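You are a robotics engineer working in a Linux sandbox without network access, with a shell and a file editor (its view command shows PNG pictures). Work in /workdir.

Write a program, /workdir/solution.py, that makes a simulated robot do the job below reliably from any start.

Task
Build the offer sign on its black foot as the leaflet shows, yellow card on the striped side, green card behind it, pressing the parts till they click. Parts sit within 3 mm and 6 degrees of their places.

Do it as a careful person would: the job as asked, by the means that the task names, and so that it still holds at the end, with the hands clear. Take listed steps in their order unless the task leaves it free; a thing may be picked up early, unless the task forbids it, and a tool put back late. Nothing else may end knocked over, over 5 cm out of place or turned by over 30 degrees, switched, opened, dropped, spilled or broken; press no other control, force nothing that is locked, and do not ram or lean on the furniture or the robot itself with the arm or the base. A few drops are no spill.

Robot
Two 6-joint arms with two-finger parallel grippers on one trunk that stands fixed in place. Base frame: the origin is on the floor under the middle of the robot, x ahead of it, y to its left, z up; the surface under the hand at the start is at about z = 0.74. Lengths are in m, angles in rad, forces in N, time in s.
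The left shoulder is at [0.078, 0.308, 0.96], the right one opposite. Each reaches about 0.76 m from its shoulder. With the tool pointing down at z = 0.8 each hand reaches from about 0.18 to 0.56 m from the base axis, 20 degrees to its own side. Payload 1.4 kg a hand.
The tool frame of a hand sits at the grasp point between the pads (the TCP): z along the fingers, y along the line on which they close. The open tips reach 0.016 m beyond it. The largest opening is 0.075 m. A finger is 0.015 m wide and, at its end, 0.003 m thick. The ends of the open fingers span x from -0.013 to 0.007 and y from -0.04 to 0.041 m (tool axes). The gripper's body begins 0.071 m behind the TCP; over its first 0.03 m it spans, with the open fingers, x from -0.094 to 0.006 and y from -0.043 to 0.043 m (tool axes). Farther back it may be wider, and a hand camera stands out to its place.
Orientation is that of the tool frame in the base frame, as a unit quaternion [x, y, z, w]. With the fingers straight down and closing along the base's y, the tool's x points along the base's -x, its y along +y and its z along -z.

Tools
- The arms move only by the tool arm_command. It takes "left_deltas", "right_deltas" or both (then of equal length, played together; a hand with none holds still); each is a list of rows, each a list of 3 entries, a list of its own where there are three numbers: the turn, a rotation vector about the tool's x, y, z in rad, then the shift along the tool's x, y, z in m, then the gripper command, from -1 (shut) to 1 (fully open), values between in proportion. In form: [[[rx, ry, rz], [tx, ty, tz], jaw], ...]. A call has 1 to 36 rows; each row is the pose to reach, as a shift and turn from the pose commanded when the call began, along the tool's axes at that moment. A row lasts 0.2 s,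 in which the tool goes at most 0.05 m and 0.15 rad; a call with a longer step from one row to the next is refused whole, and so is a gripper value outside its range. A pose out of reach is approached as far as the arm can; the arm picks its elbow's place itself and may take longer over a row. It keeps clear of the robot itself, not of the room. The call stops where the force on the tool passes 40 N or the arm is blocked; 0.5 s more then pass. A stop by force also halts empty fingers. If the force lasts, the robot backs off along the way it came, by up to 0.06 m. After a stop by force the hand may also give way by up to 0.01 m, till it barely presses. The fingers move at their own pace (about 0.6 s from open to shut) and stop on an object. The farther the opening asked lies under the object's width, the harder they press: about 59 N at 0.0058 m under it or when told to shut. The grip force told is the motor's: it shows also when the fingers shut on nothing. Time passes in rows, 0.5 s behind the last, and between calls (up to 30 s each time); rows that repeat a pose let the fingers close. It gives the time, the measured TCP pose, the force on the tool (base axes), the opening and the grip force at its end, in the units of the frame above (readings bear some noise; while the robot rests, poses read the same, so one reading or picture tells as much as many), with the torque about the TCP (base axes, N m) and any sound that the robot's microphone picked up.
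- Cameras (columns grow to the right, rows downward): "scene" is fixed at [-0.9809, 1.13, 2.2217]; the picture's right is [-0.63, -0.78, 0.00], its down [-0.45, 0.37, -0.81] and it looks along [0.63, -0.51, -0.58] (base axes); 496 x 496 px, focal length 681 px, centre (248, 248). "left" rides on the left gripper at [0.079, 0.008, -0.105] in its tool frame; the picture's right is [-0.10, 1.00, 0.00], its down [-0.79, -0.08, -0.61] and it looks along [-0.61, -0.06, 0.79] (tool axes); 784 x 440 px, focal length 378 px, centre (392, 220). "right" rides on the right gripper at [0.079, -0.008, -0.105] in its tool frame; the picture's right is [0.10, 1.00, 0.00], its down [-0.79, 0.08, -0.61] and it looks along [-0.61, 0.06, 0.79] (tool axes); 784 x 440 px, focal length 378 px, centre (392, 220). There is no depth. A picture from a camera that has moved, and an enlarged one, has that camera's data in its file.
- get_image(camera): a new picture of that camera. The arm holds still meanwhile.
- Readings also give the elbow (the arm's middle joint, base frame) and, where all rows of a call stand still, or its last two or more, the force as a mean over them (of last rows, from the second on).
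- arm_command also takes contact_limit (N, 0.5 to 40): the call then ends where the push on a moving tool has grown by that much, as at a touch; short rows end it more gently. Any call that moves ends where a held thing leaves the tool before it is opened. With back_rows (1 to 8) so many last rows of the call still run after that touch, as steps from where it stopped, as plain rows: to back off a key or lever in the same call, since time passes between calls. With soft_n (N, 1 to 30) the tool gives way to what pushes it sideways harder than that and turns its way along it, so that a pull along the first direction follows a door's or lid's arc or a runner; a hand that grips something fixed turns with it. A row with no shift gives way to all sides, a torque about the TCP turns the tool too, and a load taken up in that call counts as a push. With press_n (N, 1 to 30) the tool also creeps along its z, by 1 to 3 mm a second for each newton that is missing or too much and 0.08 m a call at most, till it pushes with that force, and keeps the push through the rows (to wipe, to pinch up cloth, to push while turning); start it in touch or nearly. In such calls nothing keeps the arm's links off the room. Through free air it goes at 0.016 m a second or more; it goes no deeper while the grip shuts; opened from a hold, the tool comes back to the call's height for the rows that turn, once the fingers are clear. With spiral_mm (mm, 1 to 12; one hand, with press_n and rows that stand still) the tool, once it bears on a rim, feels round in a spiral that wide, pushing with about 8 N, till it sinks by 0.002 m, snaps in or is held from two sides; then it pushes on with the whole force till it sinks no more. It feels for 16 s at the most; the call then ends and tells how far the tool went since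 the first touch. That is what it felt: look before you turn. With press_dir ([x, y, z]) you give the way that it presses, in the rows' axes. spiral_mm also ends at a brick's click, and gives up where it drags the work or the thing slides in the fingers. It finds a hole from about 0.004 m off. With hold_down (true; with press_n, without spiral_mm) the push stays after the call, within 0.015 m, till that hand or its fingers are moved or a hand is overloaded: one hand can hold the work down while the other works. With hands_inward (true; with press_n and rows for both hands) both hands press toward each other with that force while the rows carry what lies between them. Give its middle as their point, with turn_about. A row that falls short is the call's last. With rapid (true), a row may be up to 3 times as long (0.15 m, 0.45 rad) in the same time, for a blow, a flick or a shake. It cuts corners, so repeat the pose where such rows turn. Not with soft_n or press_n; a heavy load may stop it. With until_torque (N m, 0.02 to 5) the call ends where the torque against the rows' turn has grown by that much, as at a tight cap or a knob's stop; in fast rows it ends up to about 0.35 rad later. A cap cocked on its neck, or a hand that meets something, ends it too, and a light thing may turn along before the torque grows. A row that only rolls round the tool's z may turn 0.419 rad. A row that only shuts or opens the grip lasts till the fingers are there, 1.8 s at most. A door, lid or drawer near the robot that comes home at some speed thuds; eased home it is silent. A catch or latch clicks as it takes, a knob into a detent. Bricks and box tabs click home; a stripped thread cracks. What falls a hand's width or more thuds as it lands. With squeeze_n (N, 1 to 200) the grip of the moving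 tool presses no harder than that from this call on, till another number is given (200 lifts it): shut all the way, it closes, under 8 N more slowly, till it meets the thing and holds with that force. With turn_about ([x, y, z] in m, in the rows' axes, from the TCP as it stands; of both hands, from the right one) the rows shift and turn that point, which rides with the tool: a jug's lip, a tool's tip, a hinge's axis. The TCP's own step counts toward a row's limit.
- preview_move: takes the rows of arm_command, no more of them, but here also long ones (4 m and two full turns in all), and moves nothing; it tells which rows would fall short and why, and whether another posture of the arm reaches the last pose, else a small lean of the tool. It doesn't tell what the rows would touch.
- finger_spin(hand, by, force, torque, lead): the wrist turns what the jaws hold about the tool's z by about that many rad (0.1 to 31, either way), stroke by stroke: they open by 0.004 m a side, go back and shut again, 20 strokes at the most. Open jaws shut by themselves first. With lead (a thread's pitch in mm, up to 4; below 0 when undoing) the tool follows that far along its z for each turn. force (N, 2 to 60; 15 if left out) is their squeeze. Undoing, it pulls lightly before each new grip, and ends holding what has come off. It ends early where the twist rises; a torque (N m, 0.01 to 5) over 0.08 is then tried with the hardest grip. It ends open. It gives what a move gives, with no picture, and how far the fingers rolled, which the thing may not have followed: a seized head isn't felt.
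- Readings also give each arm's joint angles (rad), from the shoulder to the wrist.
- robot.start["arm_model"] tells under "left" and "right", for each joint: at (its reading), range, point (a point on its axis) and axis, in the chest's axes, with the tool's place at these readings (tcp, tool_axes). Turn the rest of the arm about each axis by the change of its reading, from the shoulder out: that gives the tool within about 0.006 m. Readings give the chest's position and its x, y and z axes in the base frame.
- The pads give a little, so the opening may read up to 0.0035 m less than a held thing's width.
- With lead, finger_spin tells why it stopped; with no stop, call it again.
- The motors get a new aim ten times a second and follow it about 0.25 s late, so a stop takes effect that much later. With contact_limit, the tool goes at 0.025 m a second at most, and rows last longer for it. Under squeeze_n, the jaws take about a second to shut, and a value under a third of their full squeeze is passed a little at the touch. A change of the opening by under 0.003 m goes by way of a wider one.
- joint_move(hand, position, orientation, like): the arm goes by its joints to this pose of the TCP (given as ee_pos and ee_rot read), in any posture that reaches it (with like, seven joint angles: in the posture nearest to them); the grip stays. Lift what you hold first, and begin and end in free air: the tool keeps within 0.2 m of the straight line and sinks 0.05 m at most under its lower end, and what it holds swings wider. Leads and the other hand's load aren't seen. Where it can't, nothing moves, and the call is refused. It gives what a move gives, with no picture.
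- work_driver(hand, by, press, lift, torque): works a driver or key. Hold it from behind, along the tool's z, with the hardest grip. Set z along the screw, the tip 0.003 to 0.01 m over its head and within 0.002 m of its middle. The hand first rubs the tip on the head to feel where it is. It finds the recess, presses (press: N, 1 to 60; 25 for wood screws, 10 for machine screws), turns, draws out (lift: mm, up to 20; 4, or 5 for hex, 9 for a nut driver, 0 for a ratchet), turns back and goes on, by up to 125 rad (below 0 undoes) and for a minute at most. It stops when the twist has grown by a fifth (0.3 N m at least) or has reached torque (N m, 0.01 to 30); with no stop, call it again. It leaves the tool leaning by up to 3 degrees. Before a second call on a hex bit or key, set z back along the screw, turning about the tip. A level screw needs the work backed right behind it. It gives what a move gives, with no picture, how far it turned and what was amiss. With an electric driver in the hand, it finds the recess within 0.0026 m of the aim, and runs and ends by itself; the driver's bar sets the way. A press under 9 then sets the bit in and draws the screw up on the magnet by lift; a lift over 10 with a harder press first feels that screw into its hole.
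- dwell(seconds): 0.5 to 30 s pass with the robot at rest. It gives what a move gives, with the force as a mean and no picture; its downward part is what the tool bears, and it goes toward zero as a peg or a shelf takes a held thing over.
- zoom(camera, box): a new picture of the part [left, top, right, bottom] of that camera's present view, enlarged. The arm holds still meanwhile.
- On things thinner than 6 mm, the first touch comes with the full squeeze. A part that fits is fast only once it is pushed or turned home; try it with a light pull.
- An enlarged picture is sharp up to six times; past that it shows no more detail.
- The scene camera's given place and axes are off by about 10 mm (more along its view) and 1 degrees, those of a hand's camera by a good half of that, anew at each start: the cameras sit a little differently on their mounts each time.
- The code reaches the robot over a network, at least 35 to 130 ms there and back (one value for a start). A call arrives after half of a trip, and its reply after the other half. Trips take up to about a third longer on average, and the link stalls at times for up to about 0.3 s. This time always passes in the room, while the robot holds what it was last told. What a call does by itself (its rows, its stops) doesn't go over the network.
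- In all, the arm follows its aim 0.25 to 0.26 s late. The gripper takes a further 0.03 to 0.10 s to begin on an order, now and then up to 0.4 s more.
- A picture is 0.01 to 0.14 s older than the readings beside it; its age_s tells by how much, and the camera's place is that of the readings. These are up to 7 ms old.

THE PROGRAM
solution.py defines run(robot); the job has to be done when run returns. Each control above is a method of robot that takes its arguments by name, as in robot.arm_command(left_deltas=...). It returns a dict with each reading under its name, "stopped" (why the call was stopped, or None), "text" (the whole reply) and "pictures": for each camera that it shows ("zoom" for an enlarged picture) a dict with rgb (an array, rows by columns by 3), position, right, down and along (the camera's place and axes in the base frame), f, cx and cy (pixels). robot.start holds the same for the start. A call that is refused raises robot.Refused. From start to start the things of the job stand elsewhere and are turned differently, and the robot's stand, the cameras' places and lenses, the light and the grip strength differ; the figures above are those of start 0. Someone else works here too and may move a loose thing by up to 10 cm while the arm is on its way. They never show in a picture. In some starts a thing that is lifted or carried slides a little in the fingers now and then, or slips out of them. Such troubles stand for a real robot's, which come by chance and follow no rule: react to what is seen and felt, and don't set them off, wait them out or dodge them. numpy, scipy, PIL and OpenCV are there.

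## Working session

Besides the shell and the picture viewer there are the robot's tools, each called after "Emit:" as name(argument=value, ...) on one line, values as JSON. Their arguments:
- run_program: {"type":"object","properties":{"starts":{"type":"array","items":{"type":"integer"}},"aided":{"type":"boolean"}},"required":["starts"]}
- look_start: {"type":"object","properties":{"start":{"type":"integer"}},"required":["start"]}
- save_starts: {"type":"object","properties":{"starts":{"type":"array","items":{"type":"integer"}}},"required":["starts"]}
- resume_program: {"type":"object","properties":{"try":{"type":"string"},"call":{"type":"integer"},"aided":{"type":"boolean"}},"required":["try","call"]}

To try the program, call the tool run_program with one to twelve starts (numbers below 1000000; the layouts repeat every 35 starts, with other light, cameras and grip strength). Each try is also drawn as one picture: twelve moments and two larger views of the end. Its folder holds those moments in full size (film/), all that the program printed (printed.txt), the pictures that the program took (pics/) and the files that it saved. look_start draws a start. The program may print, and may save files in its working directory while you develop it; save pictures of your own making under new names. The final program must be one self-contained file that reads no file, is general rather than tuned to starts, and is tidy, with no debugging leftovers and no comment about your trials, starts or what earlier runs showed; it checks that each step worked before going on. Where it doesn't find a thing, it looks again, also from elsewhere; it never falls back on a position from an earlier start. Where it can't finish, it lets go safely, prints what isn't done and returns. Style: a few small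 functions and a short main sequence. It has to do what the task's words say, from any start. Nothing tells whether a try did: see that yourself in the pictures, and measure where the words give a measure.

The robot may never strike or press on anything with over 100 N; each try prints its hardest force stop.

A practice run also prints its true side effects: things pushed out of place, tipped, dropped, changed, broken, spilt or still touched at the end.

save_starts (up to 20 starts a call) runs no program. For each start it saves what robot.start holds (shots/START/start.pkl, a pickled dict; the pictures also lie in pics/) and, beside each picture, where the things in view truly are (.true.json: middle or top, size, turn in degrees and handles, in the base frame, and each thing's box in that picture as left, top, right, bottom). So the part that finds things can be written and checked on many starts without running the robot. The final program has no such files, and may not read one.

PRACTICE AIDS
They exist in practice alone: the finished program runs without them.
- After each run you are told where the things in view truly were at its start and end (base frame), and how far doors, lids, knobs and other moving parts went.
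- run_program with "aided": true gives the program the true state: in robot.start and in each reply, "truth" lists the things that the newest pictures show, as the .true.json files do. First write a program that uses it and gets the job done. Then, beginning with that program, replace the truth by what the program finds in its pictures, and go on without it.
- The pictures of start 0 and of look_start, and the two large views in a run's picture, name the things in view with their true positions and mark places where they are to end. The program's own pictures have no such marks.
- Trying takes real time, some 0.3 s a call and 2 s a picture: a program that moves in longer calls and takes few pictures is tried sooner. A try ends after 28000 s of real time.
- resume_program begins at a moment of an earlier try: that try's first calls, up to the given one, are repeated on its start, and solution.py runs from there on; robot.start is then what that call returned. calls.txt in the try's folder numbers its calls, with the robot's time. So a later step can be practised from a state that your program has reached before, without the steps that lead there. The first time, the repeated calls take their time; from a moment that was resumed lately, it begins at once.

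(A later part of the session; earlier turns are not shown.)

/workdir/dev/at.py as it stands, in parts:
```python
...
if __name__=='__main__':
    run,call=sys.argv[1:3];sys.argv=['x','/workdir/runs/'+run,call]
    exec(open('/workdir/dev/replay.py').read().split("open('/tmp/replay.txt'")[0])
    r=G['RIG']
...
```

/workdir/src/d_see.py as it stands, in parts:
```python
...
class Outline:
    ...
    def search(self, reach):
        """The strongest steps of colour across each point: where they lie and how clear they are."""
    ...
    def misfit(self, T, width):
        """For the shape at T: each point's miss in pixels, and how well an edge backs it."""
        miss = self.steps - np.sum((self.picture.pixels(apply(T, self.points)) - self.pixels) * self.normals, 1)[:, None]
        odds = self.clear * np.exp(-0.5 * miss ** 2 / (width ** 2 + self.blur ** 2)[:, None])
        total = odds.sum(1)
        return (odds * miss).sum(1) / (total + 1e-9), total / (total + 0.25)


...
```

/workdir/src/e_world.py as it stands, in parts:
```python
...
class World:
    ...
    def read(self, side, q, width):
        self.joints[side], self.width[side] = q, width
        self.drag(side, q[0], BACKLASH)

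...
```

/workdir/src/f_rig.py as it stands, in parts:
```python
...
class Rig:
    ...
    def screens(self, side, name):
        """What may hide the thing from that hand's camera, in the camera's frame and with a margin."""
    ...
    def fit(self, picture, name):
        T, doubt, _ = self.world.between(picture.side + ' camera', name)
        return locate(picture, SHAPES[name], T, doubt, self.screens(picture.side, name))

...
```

View /workdir/dev/v.png

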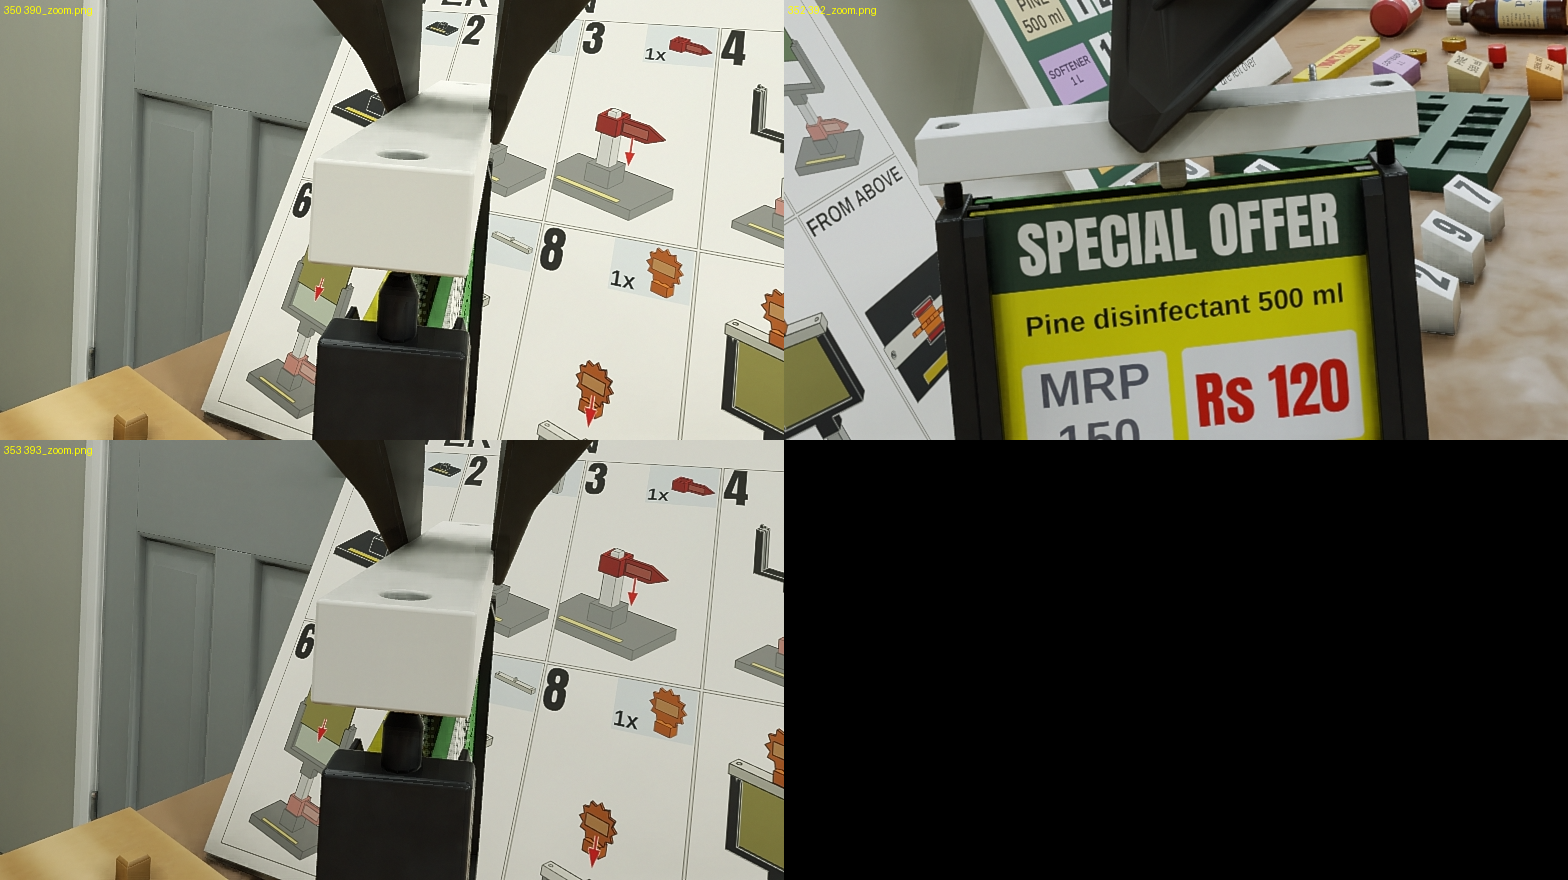

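```bash
cd /workdir && cat src/d_see.py; cat dev/replay.py
```

```text
# ---------------------------------------------------------------- edges in pictures

GAMMA = 1.9
FIT_FLOOR = spread(0.1, 0.1, 0.1, 0.12, 0.12, 0.12)


def camera_pose(data):
    T = pose(data['position'])
    T[:3, :3] = Rotation.from_matrix(np.array([data['right'], data['down'], data['along']]).T).as_matrix()
    return T


class Picture:
    def __init__(self, side, data):
        self.side, self.f, self.middle = side, data['f'], np.array([data['cx'], data['cy']]) - 0.5
        self.rgb = cv2.GaussianBlur(np.asarray(data['rgb'], np.float32) ** GAMMA, (0, 0), 0.9) ** (1 / GAMMA)
        self.size = np.array(self.rgb.shape[1::-1])
        self.grains = {}

    def pixels(self, points):
        return points[..., :2] / np.maximum(points[..., 2:], 1e-3) * self.f + self.middle

    def rays(self, pixels):
        xy = (np.asarray(pixels, float) - self.middle) / self.f
        return np.concatenate([xy, np.ones(xy.shape[:-1] + (1,))], -1)

    def inside(self, pixels, border=0):
        return ((pixels > border) & (pixels < self.size - 1 - border)).all(-1)

    def colours(self, pixels):
        pixels = pixels.astype(np.float32)
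        return cv2.remap(self.rgb, pixels[..., 0], pixels[..., 1], cv2.INTER_LINEAR, borderMode=cv2.BORDER_REPLICATE)

    def grain(self, shrink):
        """Per pixel of the shrunk picture, the doubled direction of its edge, as long as the edge is clear."""
        if shrink not in self.grains:
            small = cv2.resize(self.rgb, None, fx=1 / shrink, fy=1 / shrink, interpolation=cv2.INTER_AREA)
            dx, dy = (cv2.Sobel(small, -1, *d) / 4 / np.sqrt(small.mean(2, keepdims=True) + 15) for d in ((1, 0), (0, 1)))
            xx, yy, xy = (dx * dx).sum(2), (dy * dy).sum(2), (dx * dy).sum(2)
            self.grains[shrink] = cv2.GaussianBlur(np.dstack([xx - yy, 2 * xy]) / (xx + yy + 1.0)[..., None], (0, 0), 0.8)
        return self.grains[shrink]

    def shifts(self, pixels, normals, reach, shrink):
        """The shifts, up to reach, that lay these edge points best on the picture's edges, with their scores."""
        grain, r = self.grain(shrink), int(np.ceil(reach / shrink))
        at = np.round((pixels + 0.5) / shrink - 0.5).astype(int).clip(0, np.array(grain.shape[1::-1]) - 1)
        low, high = at.min(0), at.max(0) + 1
        pattern = np.zeros((high[1] - low[1], high[0] - low[0], 2), np.float32)
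        np.add.at(pattern, tuple((at - low).T[::-1]), np.c_[normals[:, 0] ** 2 - normals[:, 1] ** 2, 2 * normals.prod(1)] / len(at))
        field = np.pad(grain, ((r, r), (r, r), (0, 0)))[low[1]:high[1] + 2 * r, low[0]:high[0] + 2 * r]
        score = cv2.matchTemplate(np.ascontiguousarray(field), pattern, cv2.TM_CCORR)
        y, x = np.nonzero(score == cv2.dilate(score, np.ones((3, 3))))
        return [(np.array([x[k] - r, y[k] - r]) * float(shrink), score[y[k], x[k]]) for k in np.argsort(-score[y, x])[:4]]


class Outline:
    """The edge points of a shape that a picture should show. T and the things that may hide it are in the camera's frame."""

    def __init__(self, picture, shape, T, others, spacing=5.0):
        self.picture = picture
        eye, seen = inv(T)[:3, 3], apply(T, shape.points)
        sight = unit(eye - shape.points)
        face1, face2 = np.sum(shape.n1 * sight, 1), np.sum(shape.n2 * sight, 1)
        rim, sharp = np.minimum(face1, face2) < 0, np.sum(shape.n1 * shape.n2, 1) < 0.8
        at = picture.pixels(seen)
        stride = norm(picture.pixels(apply(T, shape.points + shape.along * shape.step)) - at)
        keep = (np.maximum(face1, face2) > 0) & (rim | shape.mark | (sharp & ~shape.smooth)) & (seen[:, 2] > 0.03)
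        k = np.flatnonzero(keep)[np.diff(np.cumsum(stride[keep]) // spacing, prepend=0) > 0]
        k = k[~shape.hides(shape.points[k] + 0.4 * MM * sight[k], eye, -0.02 * MM)]
        whole = len(k)
        k = k[picture.inside(at[k], 4)]
        for bodies, grow in others:
            k = k[~hidden(seen[k], np.zeros(3), bodies, grow)]
        self.count, self.share = len(k), len(k) / max(whole, 1)
        rim, mark, along, n1, n2, bevel = rim[k, None], shape.mark[k, None], shape.along[k], shape.n1[k], shape.n2[k], shape.bevel[k, None]
        corner = (n1 + n2) / (1.01 + np.sum(n1 * n2, 1, keepdims=True))
        lit = ((abs(n1) - abs(n2)) @ shape.light)[:, None]
        outward = np.where(rim, corner, np.where(mark, np.cross(along, n1), lit * (n2 - n1)))
        across = unit(np.cross(along, sight[k]))
        across *= np.where(np.sum(across * outward, 1, keepdims=True) < 0, -1, 1)
        self.tint = np.where(rim, shape.tint * ~shape.inner[k, None], (mark | (abs(lit) > 0.5)) * np.ones(3))
        self.points = shape.points[k] + bevel * (np.where(rim, across, unit(corner)) - corner)
        self.pixels = picture.pixels(apply(T, self.points))
        square = unit(picture.pixels(apply(T, self.points + along * 0.1 * MM)) - self.pixels)[:, ::-1] * (1, -1)
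        self.normals = square * np.sign(np.sum(square * (picture.pixels(apply(T, self.points + across * 0.1 * MM)) - self.pixels), 1))[:, None]
        scale = picture.f / seen[k, 2]
        self.blur = np.hypot(0.5, scale * (0.12 * MM + (bevel * np.where(rim, 0.15, 0.7))[:, 0]))
        self.worth = np.maximum(spacing, stride[k]) / scale / (12 * MM)

    def motion(self, T):
        """How the points move in the picture with a twist of the shape."""
        seen = apply(T, self.points)
        pull = np.concatenate([np.broadcast_to(np.eye(2), (len(seen), 2, 2)), -seen[:, :2, None] / seen[:, 2:, None]], 2)
        pull = pull * (self.picture.f / seen[:, 2:, None]) @ T[:3, :3]
        return np.concatenate([pull, np.cross(self.points[:, None], pull)], 2)

    def search(self, reach):
        """The strongest steps of colour across each point: where they lie and how clear they are."""
        offsets = np.arange(-reach - 2, reach + 3)
        line = self.pixels[:, None] + self.normals[:, None] * offsets[:, None]
        sideways = (self.normals[:, ::-1] * (1, -1))[:, None]
        profile = sum(self.picture.colours(line + sideways * s) for s in (-2, 0, 2)) / 3
        linear = profile ** GAMMA
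        slope = norm(linear[:, 2:] - linear[:, :-2])
        contrast = norm(profile[:, 2:] - profile[:, :-2]) / np.sqrt(profile[:, 1:-1].mean(2) + 15)
        tinted = np.einsum('nkc,nc->nk', np.log(profile + 10), self.tint)
        fitting = np.where(tinted[:, :-4] - tinted[:, 4:] < -0.01, 0.15, 1.0)
        low, mid, high = slope[:, :-2], slope[:, 1:-1], slope[:, 2:]
        peaks = contrast[:, 1:-1] * ((mid >= low) & (mid > high) & self.picture.inside(line[:, 2:-2], 1))
        best = np.argsort(-peaks * fitting, axis=1)[:, :5]
        low, mid, high, peaks, fitting = (np.take_along_axis(v, best, 1) for v in (low, mid, high, peaks, fitting))
        self.steps = offsets[2:-2][best] + np.clip(0.5 * (low - high) / np.minimum(low - 2 * mid + high, -1e-6), -0.5, 0.5)
        self.clear = fitting * peaks ** 2 / (peaks ** 2 + 0.7 ** 2) * (peaks > 0.25)
        self.clear *= np.minimum(1, 0.15 + peaks / ((peaks * fitting).max(1, keepdims=True) + 1e-6)) ** 0.5

    def misfit(self, T, width):
        """For the shape at T: each point's miss in pixels, and how well an edge backs it."""
        miss = self.steps - np.sum((self.picture.pixels(apply(T, self.points)) - self.pixels) * self.normals, 1)[:, None]
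        odds = self.clear * np.exp(-0.5 * miss ** 2 / (width ** 2 + self.blur ** 2)[:, None])
        total = odds.sum(1)
        return (odds * miss).sum(1) / (total + 1e-9), total / (total + 0.25)


class Fit:
    """A shape's pose in a picture, refined from a guess. expected and doubt are its pose and covariance beforehand."""

    def __init__(self, picture, shape, others, expected, doubt, guess, widths):
        self.T, prior = guess, np.linalg.inv(doubt)
        self.quality = self.score = self.share = self.surprise = 0.0
        for width in widths:
            outline = self.outline = Outline(picture, shape, self.T, others, 4.0 + width)
            if outline.count < 12:
                return
            outline.search(int(3 * width + 5))
            pull = np.einsum('nk,nkj->nj', outline.normals, outline.motion(self.T))
            for _ in range(4):
                miss, backing = outline.misfit(self.T, width)
                weight = backing * outline.worth / (outline.blur ** 2 + 0.25 * (width - widths[-1]) ** 2)
                self.knowledge, off = pull.T @ (pull * weight[:, None]), to_twist(inv(expected) @ self.T)
                self.T = self.T @ from_twist(np.linalg.solve(self.knowledge + prior, pull.T @ (weight * miss) - prior @ off))
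        self.quality, self.share, self.surprise = backing.mean(), outline.share, off @ prior @ off
        self.score = backing.sum() / (outline.count + 10) - 0.003 * self.surprise


def guesses(picture, outline, T, doubt, most=40):
    """Poses at which the outline lies well on the picture's edges, best first, with their scores and coarseness in pixels."""
    root = np.linalg.cholesky(doubt)
    motion = outline.motion(T) @ root
    slide = motion.mean(0)
    back = slide.T @ np.linalg.inv(slide @ slide.T + 0.25 * np.eye(2))
    free = np.eye(6) - back @ slide
    _, sizes, modes = np.linalg.svd(np.einsum('nk,nkj->nj', outline.normals, motion @ free) / np.sqrt(outline.count), full_matrices=False)
    for shrink in (2, 3, 4, 6, 8):
        counts = np.minimum(np.round(2.5 * sizes[:3] / (1.3 * shrink)), 6).astype(int)
        if np.prod(2 * counts + 1) <= most:
            break
    reach, found = min(3.5 * norm(slide).max() + 3, 220), []
    for steps in itertools.product(*[np.arange(-n, n + 1) * 2.5 / (n + 0.5) for n in counts]):
        z = free @ (np.array(steps) @ modes[:3])
        pixels = picture.pixels(apply(T @ from_twist(root @ z), outline.points))
        for shift, score in picture.shifts(pixels, outline.normals, reach, shrink):
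            found.append((score - 0.004 * np.sum((z + back @ shift) ** 2), root @ (z + back @ shift), pixels + shift))
    chosen = []
    for item in sorted(found, key=lambda item: -item[0]):
        if len(chosen) < 5 and all(np.mean(norm(item[2] - other[2])) > 2 * shrink for other in chosen):
            chosen.append(item)
    return [(score, T @ from_twist(twist), shrink) for score, twist, _ in chosen]


def locate(picture, shape, T, doubt, others):
    """The best fit of a shape that is expected at T, or None where the picture would not show it.

    What rival fits of nearly the same merit dispute is left in doubt.
    """
    outline = Outline(picture, shape, T, others)
    if outline.count < 20:
        return None
    starts = [(T, 2)] + [(guess, shrink) for _, guess, shrink in guesses(picture, outline, T, doubt)]
    fits = [Fit(picture, shape, others, T, doubt, guess, (1.5 * shrink, 0.6 * shrink + 0.6, 1.0)) for guess, shrink in starts]
    first = max(fits, key=lambda fit: fit.score)
    best = Fit(picture, shape, others, T, doubt, first.T, (1.2, 0.8))
    if best.quality:
        rivals = [(np.exp((fit.score - first.score) / 0.02), to_twist(inv(first.T) @ fit.T)) for fit in fits if fit.score > first.score - 0.1]
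        floor = np.diag(FIT_FLOOR ** 2) + sum(odds * np.outer(d, d) for odds, d in rivals) / sum(odds for odds, _ in rivals)
        prior, trust = np.linalg.inv(doubt), np.linalg.inv(np.eye(6) + best.knowledge @ floor)
        best.doubt = np.linalg.inv(prior + trust @ best.knowledge)
        best.T = T @ from_twist(best.doubt @ trust @ (prior + best.knowledge) @ to_twist(inv(T) @ best.T))
    return best


"""replay.py run [call ...]: replays a run's replies through its own solution.py (or NEW=1: the current one) and draws the fits at these calls"""
import sys,os,pickle,glob,numpy as np,cv2
from PIL import Image
run_dir=sys.argv[1];G={'KEEP':1,'__name__':'x'}
exec(compile(open('/workdir/solution.py' if os.environ.get('NEW') else run_dir+'/solution.py').read(),'solution.py','exec'),G)
start,calls=pickle.load(open(run_dir+'/calls.pkl','rb'));want=[int(a) for a in sys.argv[2:]]
files=iter([f for f in sorted(glob.glob(run_dir+'/pics/*.png'),key=lambda f:int(os.path.basename(f).split('_')[0])) if not os.path.basename(f).startswith('000')])
class End(BaseException):pass
class R:
    Refused=KeyError
    def __init__(s):s.start=start;s.k=0
    def __getattr__(s,name):
        def call(**k):
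            if s.k>=len(calls) or (want and s.k>=max(want)):raise End
            n,a,r=calls[s.k];s.k+=1
            if (n=='arm_command')!=(name=='arm_command'):print('diverged at',s.k,n,name);raise End
            r=dict(r);r['pictures']={c:dict(p,rgb=np.array(Image.open(next(files)).convert('RGB'))) for c,p in r['pictures'].items()}
            if n!=name: r['pictures']={'zoom' if name=='zoom' else k['camera']:list(r['pictures'].values())[0]}
            return r
        return call
class Keep(G['Rig']):
    def __init__(s,r):G['RIG']=s;super().__init__(r)
G['Rig']=Keep
try:G['run'](R())
except End:pass
open('/tmp/replay.txt','w').write('\n'.join(G['LINES'])+'\n')
I=[]
for c in want:
    S=[s for s in G['SHOWN'] if s[0]==c]
    if not S:continue
    im=(255*(S[0][1].rgb/255)**.7).astype(np.uint8).copy()
    for _,_,n,px,q in S:
        for p in px:cv2.circle(im,tuple(np.round(p*16).astype(int)),10,(0,255,255) if q>.52 else (255,0,255),-1,cv2.LINE_AA,4)
    im=np.ascontiguousarray(im[::-1,::-1]);cv2.putText(im,f'{c} '+' '.join(f'{s[2][:5]} {s[4]:.2f}' for s in S),(4,14),0,.45,(255,255,0));I.append(im)
if I:
    I+=[I[0]*0]*(len(I)%2);Image.fromarray(np.vstack([np.hstack(I[k:k+2]) for k in range(0,len(I),2)])).save('/workdir/dev/v.png')
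```

```bash
cd /workdir && cat > dev/flip.py <<'EOF'
"""flip.py run name from to: evidence for a part's two ways up in each picture"""
import sys
run,NAME,lo,hi=sys.argv[1:5];sys.argv=['x','/workdir/runs/'+run,hi]
src=open('/workdir/dev/replay.py').read().split("open('/tmp/replay.txt'")[0]
hook='''
old=G['show']
def show(rig,picture,name,fit):
    c=len(G['CALLS'])
    if name!=NAME or c<int(lo) or fit.quality<.45: return
    pose=G['pose'];shape=G['SHAPES'][name];o=[]
    for T in (fit.T,fit.T@pose((0,0,{'rail':.0115,'stem':.088}[name]),(np.pi,0,0))):
        ol=G['Outline'](picture,shape,T,rig.screens(picture.side,name));ol.search(6);b=ol.misfit(T,1.0)[1]
        peg=ol.points[:,2]>{'rail':.0125,'stem':.074}[name]
        o.append(f'{peg.sum():3d} {b[peg].mean() if peg.any() else 0:.2f} {(b[peg]-.4).sum():5.1f} all {(b-.4).sum():5.1f}')
    print(c,picture.side[0],f'q{fit.quality:.2f}',' | '.join(o))
G['show']=show
'''
exec(src.replace("try:G['run']",hook+"try:G['run']"))
EOF
(python3 dev/flip.py 050_start61 rail 270 354 > /tmp/a.txt 2>&1 & python3 dev/flip.py 050_start62 rail 0 260 > /tmp/b.txt 2>&1; wait); cat /tmp/a.txt; echo; cat /tmp/b.txt
```

```text
283 r q0.78  53 0.74  18.1 all 117.5 |   0 0.00   0.0 all  94.2
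285 r q0.77  43 0.76  15.3 all 112.7 |   0 0.00   0.0 all  93.2
288 r q0.76  37 0.72  12.0 all 121.9 |   0 0.00   0.0 all 106.7
292 r q0.77  37 0.69  10.7 all 102.8 |   0 0.00   0.0 all  88.5
300 r q0.78   0 0.00   0.0 all 144.5 |  32 0.69   9.4 all 157.9
302 l q0.64   0 0.00   0.0 all  17.3 |   8 0.42   0.2 all  18.5
304 l q0.67   0 0.00   0.0 all 102.6 |  46 0.62  10.2 all 119.7
304 r q0.77   0 0.00   0.0 all 115.9 |  39 0.56   6.1 all 125.6
304 l q0.67   0 0.00   0.0 all  98.8 |  47 0.63  10.9 all 116.6
304 r q0.78   0 0.00   0.0 all 160.2 |  39 0.61   8.3 all 172.6
309 l q0.69   0 0.00   0.0 all  52.9 |  40 0.62   8.9 all  64.0
311 l q0.65   0 0.00   0.0 all  50.6 |  48 0.66  12.3 all  67.9
316 l q0.62   0 0.00   0.0 all  44.4 |  46 0.73  15.0 all  66.3
321 l q0.64   0 0.00   0.0 all  43.2 |  46 0.73  15.0 all  65.4
321 r q0.78   5 0.77   1.9 all 107.0 |   7 0.64   1.7 all 110.0
323 l q0.62   0 0.00   0.0 all  38.7 |  59 0.72  18.7 all  63.6
326 r q0.56  54 0.00 -21.6 all  61.6 |   0 0.00   0.0 all  90.6
326 r q0.57  50 0.00 -20.0 all  65.4 |   0 0.00   0.0 all  92.3
328 r q0.51  58 0.23  -9.7 all  41.0 |   0 0.00   0.0 all  56.0
328 r q0.61  57 0.00 -22.8 all -47.8 |   0 0.00   0.0 all -22.4
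329 l q0.62   0 0.00   0.0 all  38.5 |  61 0.72  19.8 all  63.9
332 r q0.45  64 0.03 -23.6 all  16.9 |   0 0.00   0.0 all  51.3
333 l q0.61   0 0.00   0.0 all  38.1 |  59 0.71  18.5 all  62.1
339 l q0.73   0 0.00   0.0 all  75.0 |  47 0.63  10.7 all  88.2
339 l q0.74   0 0.00   0.0 all  78.9 |  49 0.67  13.2 all  95.2
345 l q0.72   0 0.00   0.0 all  83.4 |  18 0.68   5.1 all  86.4
345 r q0.58  34 0.21  -6.4 all  39.5 |   0 0.00   0.0 all  51.1
345 r q0.60  35 0.40   0.1 all  34.5 |   0 0.00   0.0 all  39.3
345 l q0.71   0 0.00   0.0 all  80.9 |  16 0.70   4.8 all  85.6
350 l q0.73   0 0.00   0.0 all  95.2 |  18 0.71   5.5 all  99.6
350 r q0.55  35 0.06 -12.0 all  32.9 |   0 0.00   0.0 all  50.6
350 r q0.56  35 0.04 -12.5 all   3.6 |   0 0.00   0.0 all  11.1
350 l q0.73   0 0.00   0.0 all  80.2 |  19 0.41   0.2 all  81.8
353 l q0.72   0 0.00   0.0 all  92.9 |  16 0.72   5.1 all  96.8
353 r q0.55  34 0.05 -11.8 all  32.9 |   0 0.00   0.0 all  51.6
353 r q0.55  35 0.03 -12.8 all  32.7 |   0 0.00   0.0 all  50.6
353 l q0.72   0 0.00   0.0 all  92.8 |  16 0.73   5.3 all  97.6

6 r q0.77  36 0.75  12.6 all 162.8 |   0 0.00   0.0 all 149.5
9 l q0.72   9 0.63   2.0 all  32.3 |   0 0.00   0.0 all  29.5
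12 r q0.55   6 0.49   0.5 all  12.6 |   0 0.00   0.0 all  11.1
14 l q0.59   8 0.71   2.5 all  19.1 |   0 0.00   0.0 all  14.6
234 l q0.78  60 0.74  20.4 all  92.5 |   0 0.00   0.0 all  65.4
236 l q0.77  45 0.69  12.9 all  83.5 |   0 0.00   0.0 all  64.8
239 l q0.77  40 0.70  11.9 all  94.9 |   0 0.00   0.0 all  78.6
243 l q0.75  39 0.67  10.7 all  83.8 |   0 0.00   0.0 all  69.3
243 r q0.73  12 0.69   3.5 all  40.1 |   0 0.00   0.0 all  37.3
247 l q0.78  37 0.74  12.6 all  84.0 |   0 0.00   0.0 all  66.8
247 r q0.53   0 0.00   0.0 all  28.6 |  14 0.05  -4.9 all  24.6
247 l q0.78  38 0.73  12.4 all  83.6 |   0 0.00   0.0 all  67.0
247 r q0.53   0 0.00   0.0 all  28.8 |  14 0.08  -4.5 all  25.0
252 l q0.78  37 0.73  12.3 all  81.5 |   0 0.00   0.0 all  65.6
252 r q0.58   0 0.00   0.0 all  52.5 |  17 0.46   1.0 all  53.3
252 l q0.78  38 0.74  13.0 all  83.8 |   0 0.00   0.0 all  67.2
252 r q0.58   0 0.00   0.0 all  53.4 |  16 0.42   0.4 all  52.2
260 l q0.78  54 0.71  16.9 all  89.6 |   0 0.00   0.0 all  65.5
260 r q0.72  35 0.70  10.5 all 121.3 |   0 0.00   0.0 all 106.4
```

```bash
cd /workdir && for f in runs/0[2-5]*/log.txt; do awk -v r=$(basename $(dirname $f)) '/STEP/{n=$3} /heard: snap/{s=$1} /press/{ if (s==$1) print $3, n }' $f; done | sort | uniq -c; grep -l "pop" runs/0[2-5]*/log.txt | wc -l;  grep -l "SET star" runs/0[2-5]*/log.txt | wc -l; for f in $(grep -l "pop" runs/0[2-5]*/log.txt); do echo $f; grep -E "STEP star|press|sink|pop|off star" $f | grep -B3 -A2 -m1 pop | cut -c1-130; done
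```

```text
      1 4 frame
      1 4 rail
      1 4 star
      4 4 stem
     62 5 frame
     57 5 rail
     59 5 star
     78 5 stem
10
60
runs/027_start16/log.txt
[331]   off star [ 0.79  0.62 12.31  0.23 -0.27  0.23] [0.18 0.17 0.15 0.31 0.19 0.3 ]
[332]   sink 1.8 [-0.97 -0.19  1.83 -0.08  0.39  0.22] [0.3 0.4 0.9]
[333]   press 5 [-1.35  0.44 -0.49  0.23  0.46 -0.22] [-0.38, -0.58, 4.06] True
[334] TEXT None ['heard: pop']
[339]   off star [-0.    0.11  0.42  0.68 -0.   -0.57] [0.27 0.19 0.18 0.4  0.24 0.31]
runs/027_start8/log.txt
[333]   off star [ 0.21  0.13 22.69  0.28  0.22 -0.11] [0.21 0.25 0.18 0.57 0.22 0.36]
[339]   off star [ 0.04 -0.13 10.33 -0.26  0.02 -0.08] [0.18 0.18 0.16 0.45 0.18 0.32]
[340]   sink 1.8 [-0.12 -0.01  2.09 -0.14  0.02  0.04] [1.4 0.2 1. ]
[341] TEXT None ['heard: snap, pop']
[341]   press 5 [ 1.04 -0.91 -0.64 -0.13 -0.2  -0.04] [-1.23, 1.17, 4.19] True
[347]   off star [-0.01 -0.02  0.46 -0.58 -0.01  0.06] [0.21 0.18 0.19 0.5  0.24 0.27]
runs/037_start18/log.txt
[331]   off star [ 0.14 -0.36  9.31  0.22 -0.16  0.1 ] [0.18 0.17 0.16 0.32 0.19 0.3 ]
[332]   sink 2.8 [ 0.57  0.35  2.32  0.34 -0.21  0.01] [ 0.5  0.5 -0.3] [0. 0. 0. 0. 0. 0.]
[333]   press 5 [ 0.9  -0.42 -0.25 -0.03 -0.38  0.1 ] [-1.15, -2.35, 3.82] 4
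[334] TEXT None ['heard: pop']
[339]   off star [-0.06 -0.06  0.39 -0.63  0.01 -0.18] [0.31 0.27 0.21 0.41 0.26 0.39]
[345] STEP star 2.2 left [0.    0.    0.038] 25
runs/042_start0/log.txt
[417]   off star [-0.13  0.11 13.07 -0.07  0.02 -0.14] [0.18 0.17 0.16 0.24 0.2  0.22]
[418]   sink 2.8 [-0.34  0.08  3.18 -0.2  -0.05 -0.16] [ 0.1 -0.5  0. ] [-0.05 -0.05 -0.14 -0.16 -0.13 -0.22]
[419]   press 5 [ 0.01 -0.75 -0.18 -0.35  0.23 -0.07] [0.03, -0.26, 4.06] 4
[420] TEXT None ['heard: pop']
[425]   off star [ 0.14 -0.09  0.2  -0.5   0.12 -0.15] [0.16 0.17 0.15 0.26 0.2  0.28]
[425] STEP star 0.5 right [0.   0.   0.02] 30
runs/045_start136/log.txt
[261]   off star [-0.15 -0.3  21.04 -0.55 -0.25 -0.06] [0.24 0.22 0.18 0.37 0.28 0.28]
[266]   off star [-0.24  0.31 12.83 -0.07 -0.05 -0.01] [0.21 0.19 0.16 0.31 0.22 0.25]
[267]   sink 2.8 [ 0.01 -0.22  2.58 -0.32 -0.15 -0.01] [ 1.3  1.6 -0.5] [-0.05  0.02 -0.24  0.03  0.03  0.04]
[268] TEXT None ['heard: snap, pop']
[268]   press 5 [ 0.45 -0.88 -0.86 -0.1  -0.06 -0.18] [-0.38, -0.11, 3.78] 3
[269]   press 9 [ 0.54 -0.99 -1.26 -0.1  -0.06 -0.21] [0.22, -0.54, 9.75] 3
runs/048_start109/log.txt
[263]   off star [ 1.9  -0.26 23.11  0.15 -0.65  0.23] [0.26 0.23 0.18 0.34 0.31 0.27]
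[267]   off star [ 0.43  0.26  8.95  0.37 -0.37 -0.12] [0.21 0.18 0.16 0.29 0.23 0.22]
[268]   sink 2.8 [ 0.46 -0.39  1.69  0.2  -0.37 -0.09] [1.3 1.1 0. ] [0. 0. 0. 0. 0. 0.]
[269] TEXT None ['heard: snap, pop']
[269]   press 5 [ 0.5   0.28 -0.36  0.04 -0.36 -0.03] [-1.54, 0.52, 4.08] 3
[270]   press 9 [ 1.43  0.45 -1.11 -0.06 -0.53  0.23] [-0.75, 0.47, 8.82] 3
runs/048_start119/log.txt
[310]   off star [-0.17  0.31 13.54 -0.13 -0.06  0.02] [0.21 0.2  0.17 0.33 0.24 0.25]
[311]   sink 2.8 [ 0.31  0.38  4.29 -0.07 -0.19  0.03] [ 0.6 -0.9  0.6] [0. 0. 0. 0. 0. 0.]
[312]   press 5 [ 1.   -0.92 -0.43 -0.38 -0.29  0.16] [-0.16, -1.57, 3.9] 4
[313] TEXT None ['heard: pop']
[318]   off star [ 0.32 -0.21  0.41 -0.7   0.   -0.12] [0.19 0.38 0.19 0.32 0.22 0.39]
[318] STEP star 0.8 right [0.   0.   0.02] 30
runs/049_start39/log.txt
[276]   off star [ 1.13 -0.15 11.15 -0.22 -0.14  0.13] [0.23 0.22 0.18 0.33 0.24 0.34]
[279]   off star [ 0.35 -0.15 12.43  0.14 -0.07  0.14] [0.22 0.2  0.17 0.29 0.21 0.3 ]
[280]   sink 2.8 [ 0.16 -0.43  4.85  0.1  -0.07 -0.05] [0.1 0.5 0.4] [-0.07  0.17 -0.27  0.19 -0.14 -0.02]
[281] TEXT None ['heard: snap, pop']
[281]   press 5 [ 0.71  0.28 -0.24  0.34 -0.24  0.12] [-2.17, 1.0, 4.18] 3
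[282]   press 9 [ 1.4   0.39 -0.88  0.13 -0.31  0.22] [0.56, -0.59, 9.21] 3
runs/050_start54/log.txt
[301]   off star [ 0.4   0.03 10.2   0.22 -0.16  0.13] [0.2  0.17 0.18 0.28 0.21 0.2 ]
[302]   sink 2.8 [ 0.19  0.35  3.94  0.24 -0.19 -0.04] [ 0.6 -0.1  0.2] [ 0.   -0.28  0.12 -0.27  0.38  0.06]
[303]   press 5 [-0.74  0.29 -0.56  0.18  0.05 -0.12] [0.79, 0.51, 5.78] 4
[304] TEXT None ['heard: pop']
[309]   off star [ 0.02  0.02  0.23  0.86 -0.01  0.02] [0.18 0.18 0.16 0.29 0.21 0.25]
[309] STEP star 0.7 left [0.   0.   0.02] 25
runs/050_start63/log.txt
[260]   off star [ 2.27 -0.57 23.59 -0.15 -0.5  -0.45] [0.24 0.23 0.17 0.34 0.29 0.28]
[266]   off star [ 0.12 -0.67 11.26 -0.21  0.02  0.2 ] [0.2  0.18 0.16 0.29 0.22 0.23]
[267]   sink 2.8 [ 0.04  0.05  3.78 -0.06  0.04  0.13] [ 0.6 -0.3  0. ] [ 0.07  0.11 -0.15 -0.07 -0.03 -0.11]
[268] TEXT None ['heard: snap, pop']
[268]   press 5 [ 1.19 -0.09 -0.49 -0.04 -0.19 -0.2 ] [0.11, 0.31, 4.64] 3
[269]   press 9 [ 1.82 -0.38 -1.38  0.05 -0.27 -0.1 ] [1.64, 0.27, 10.27] 3
```

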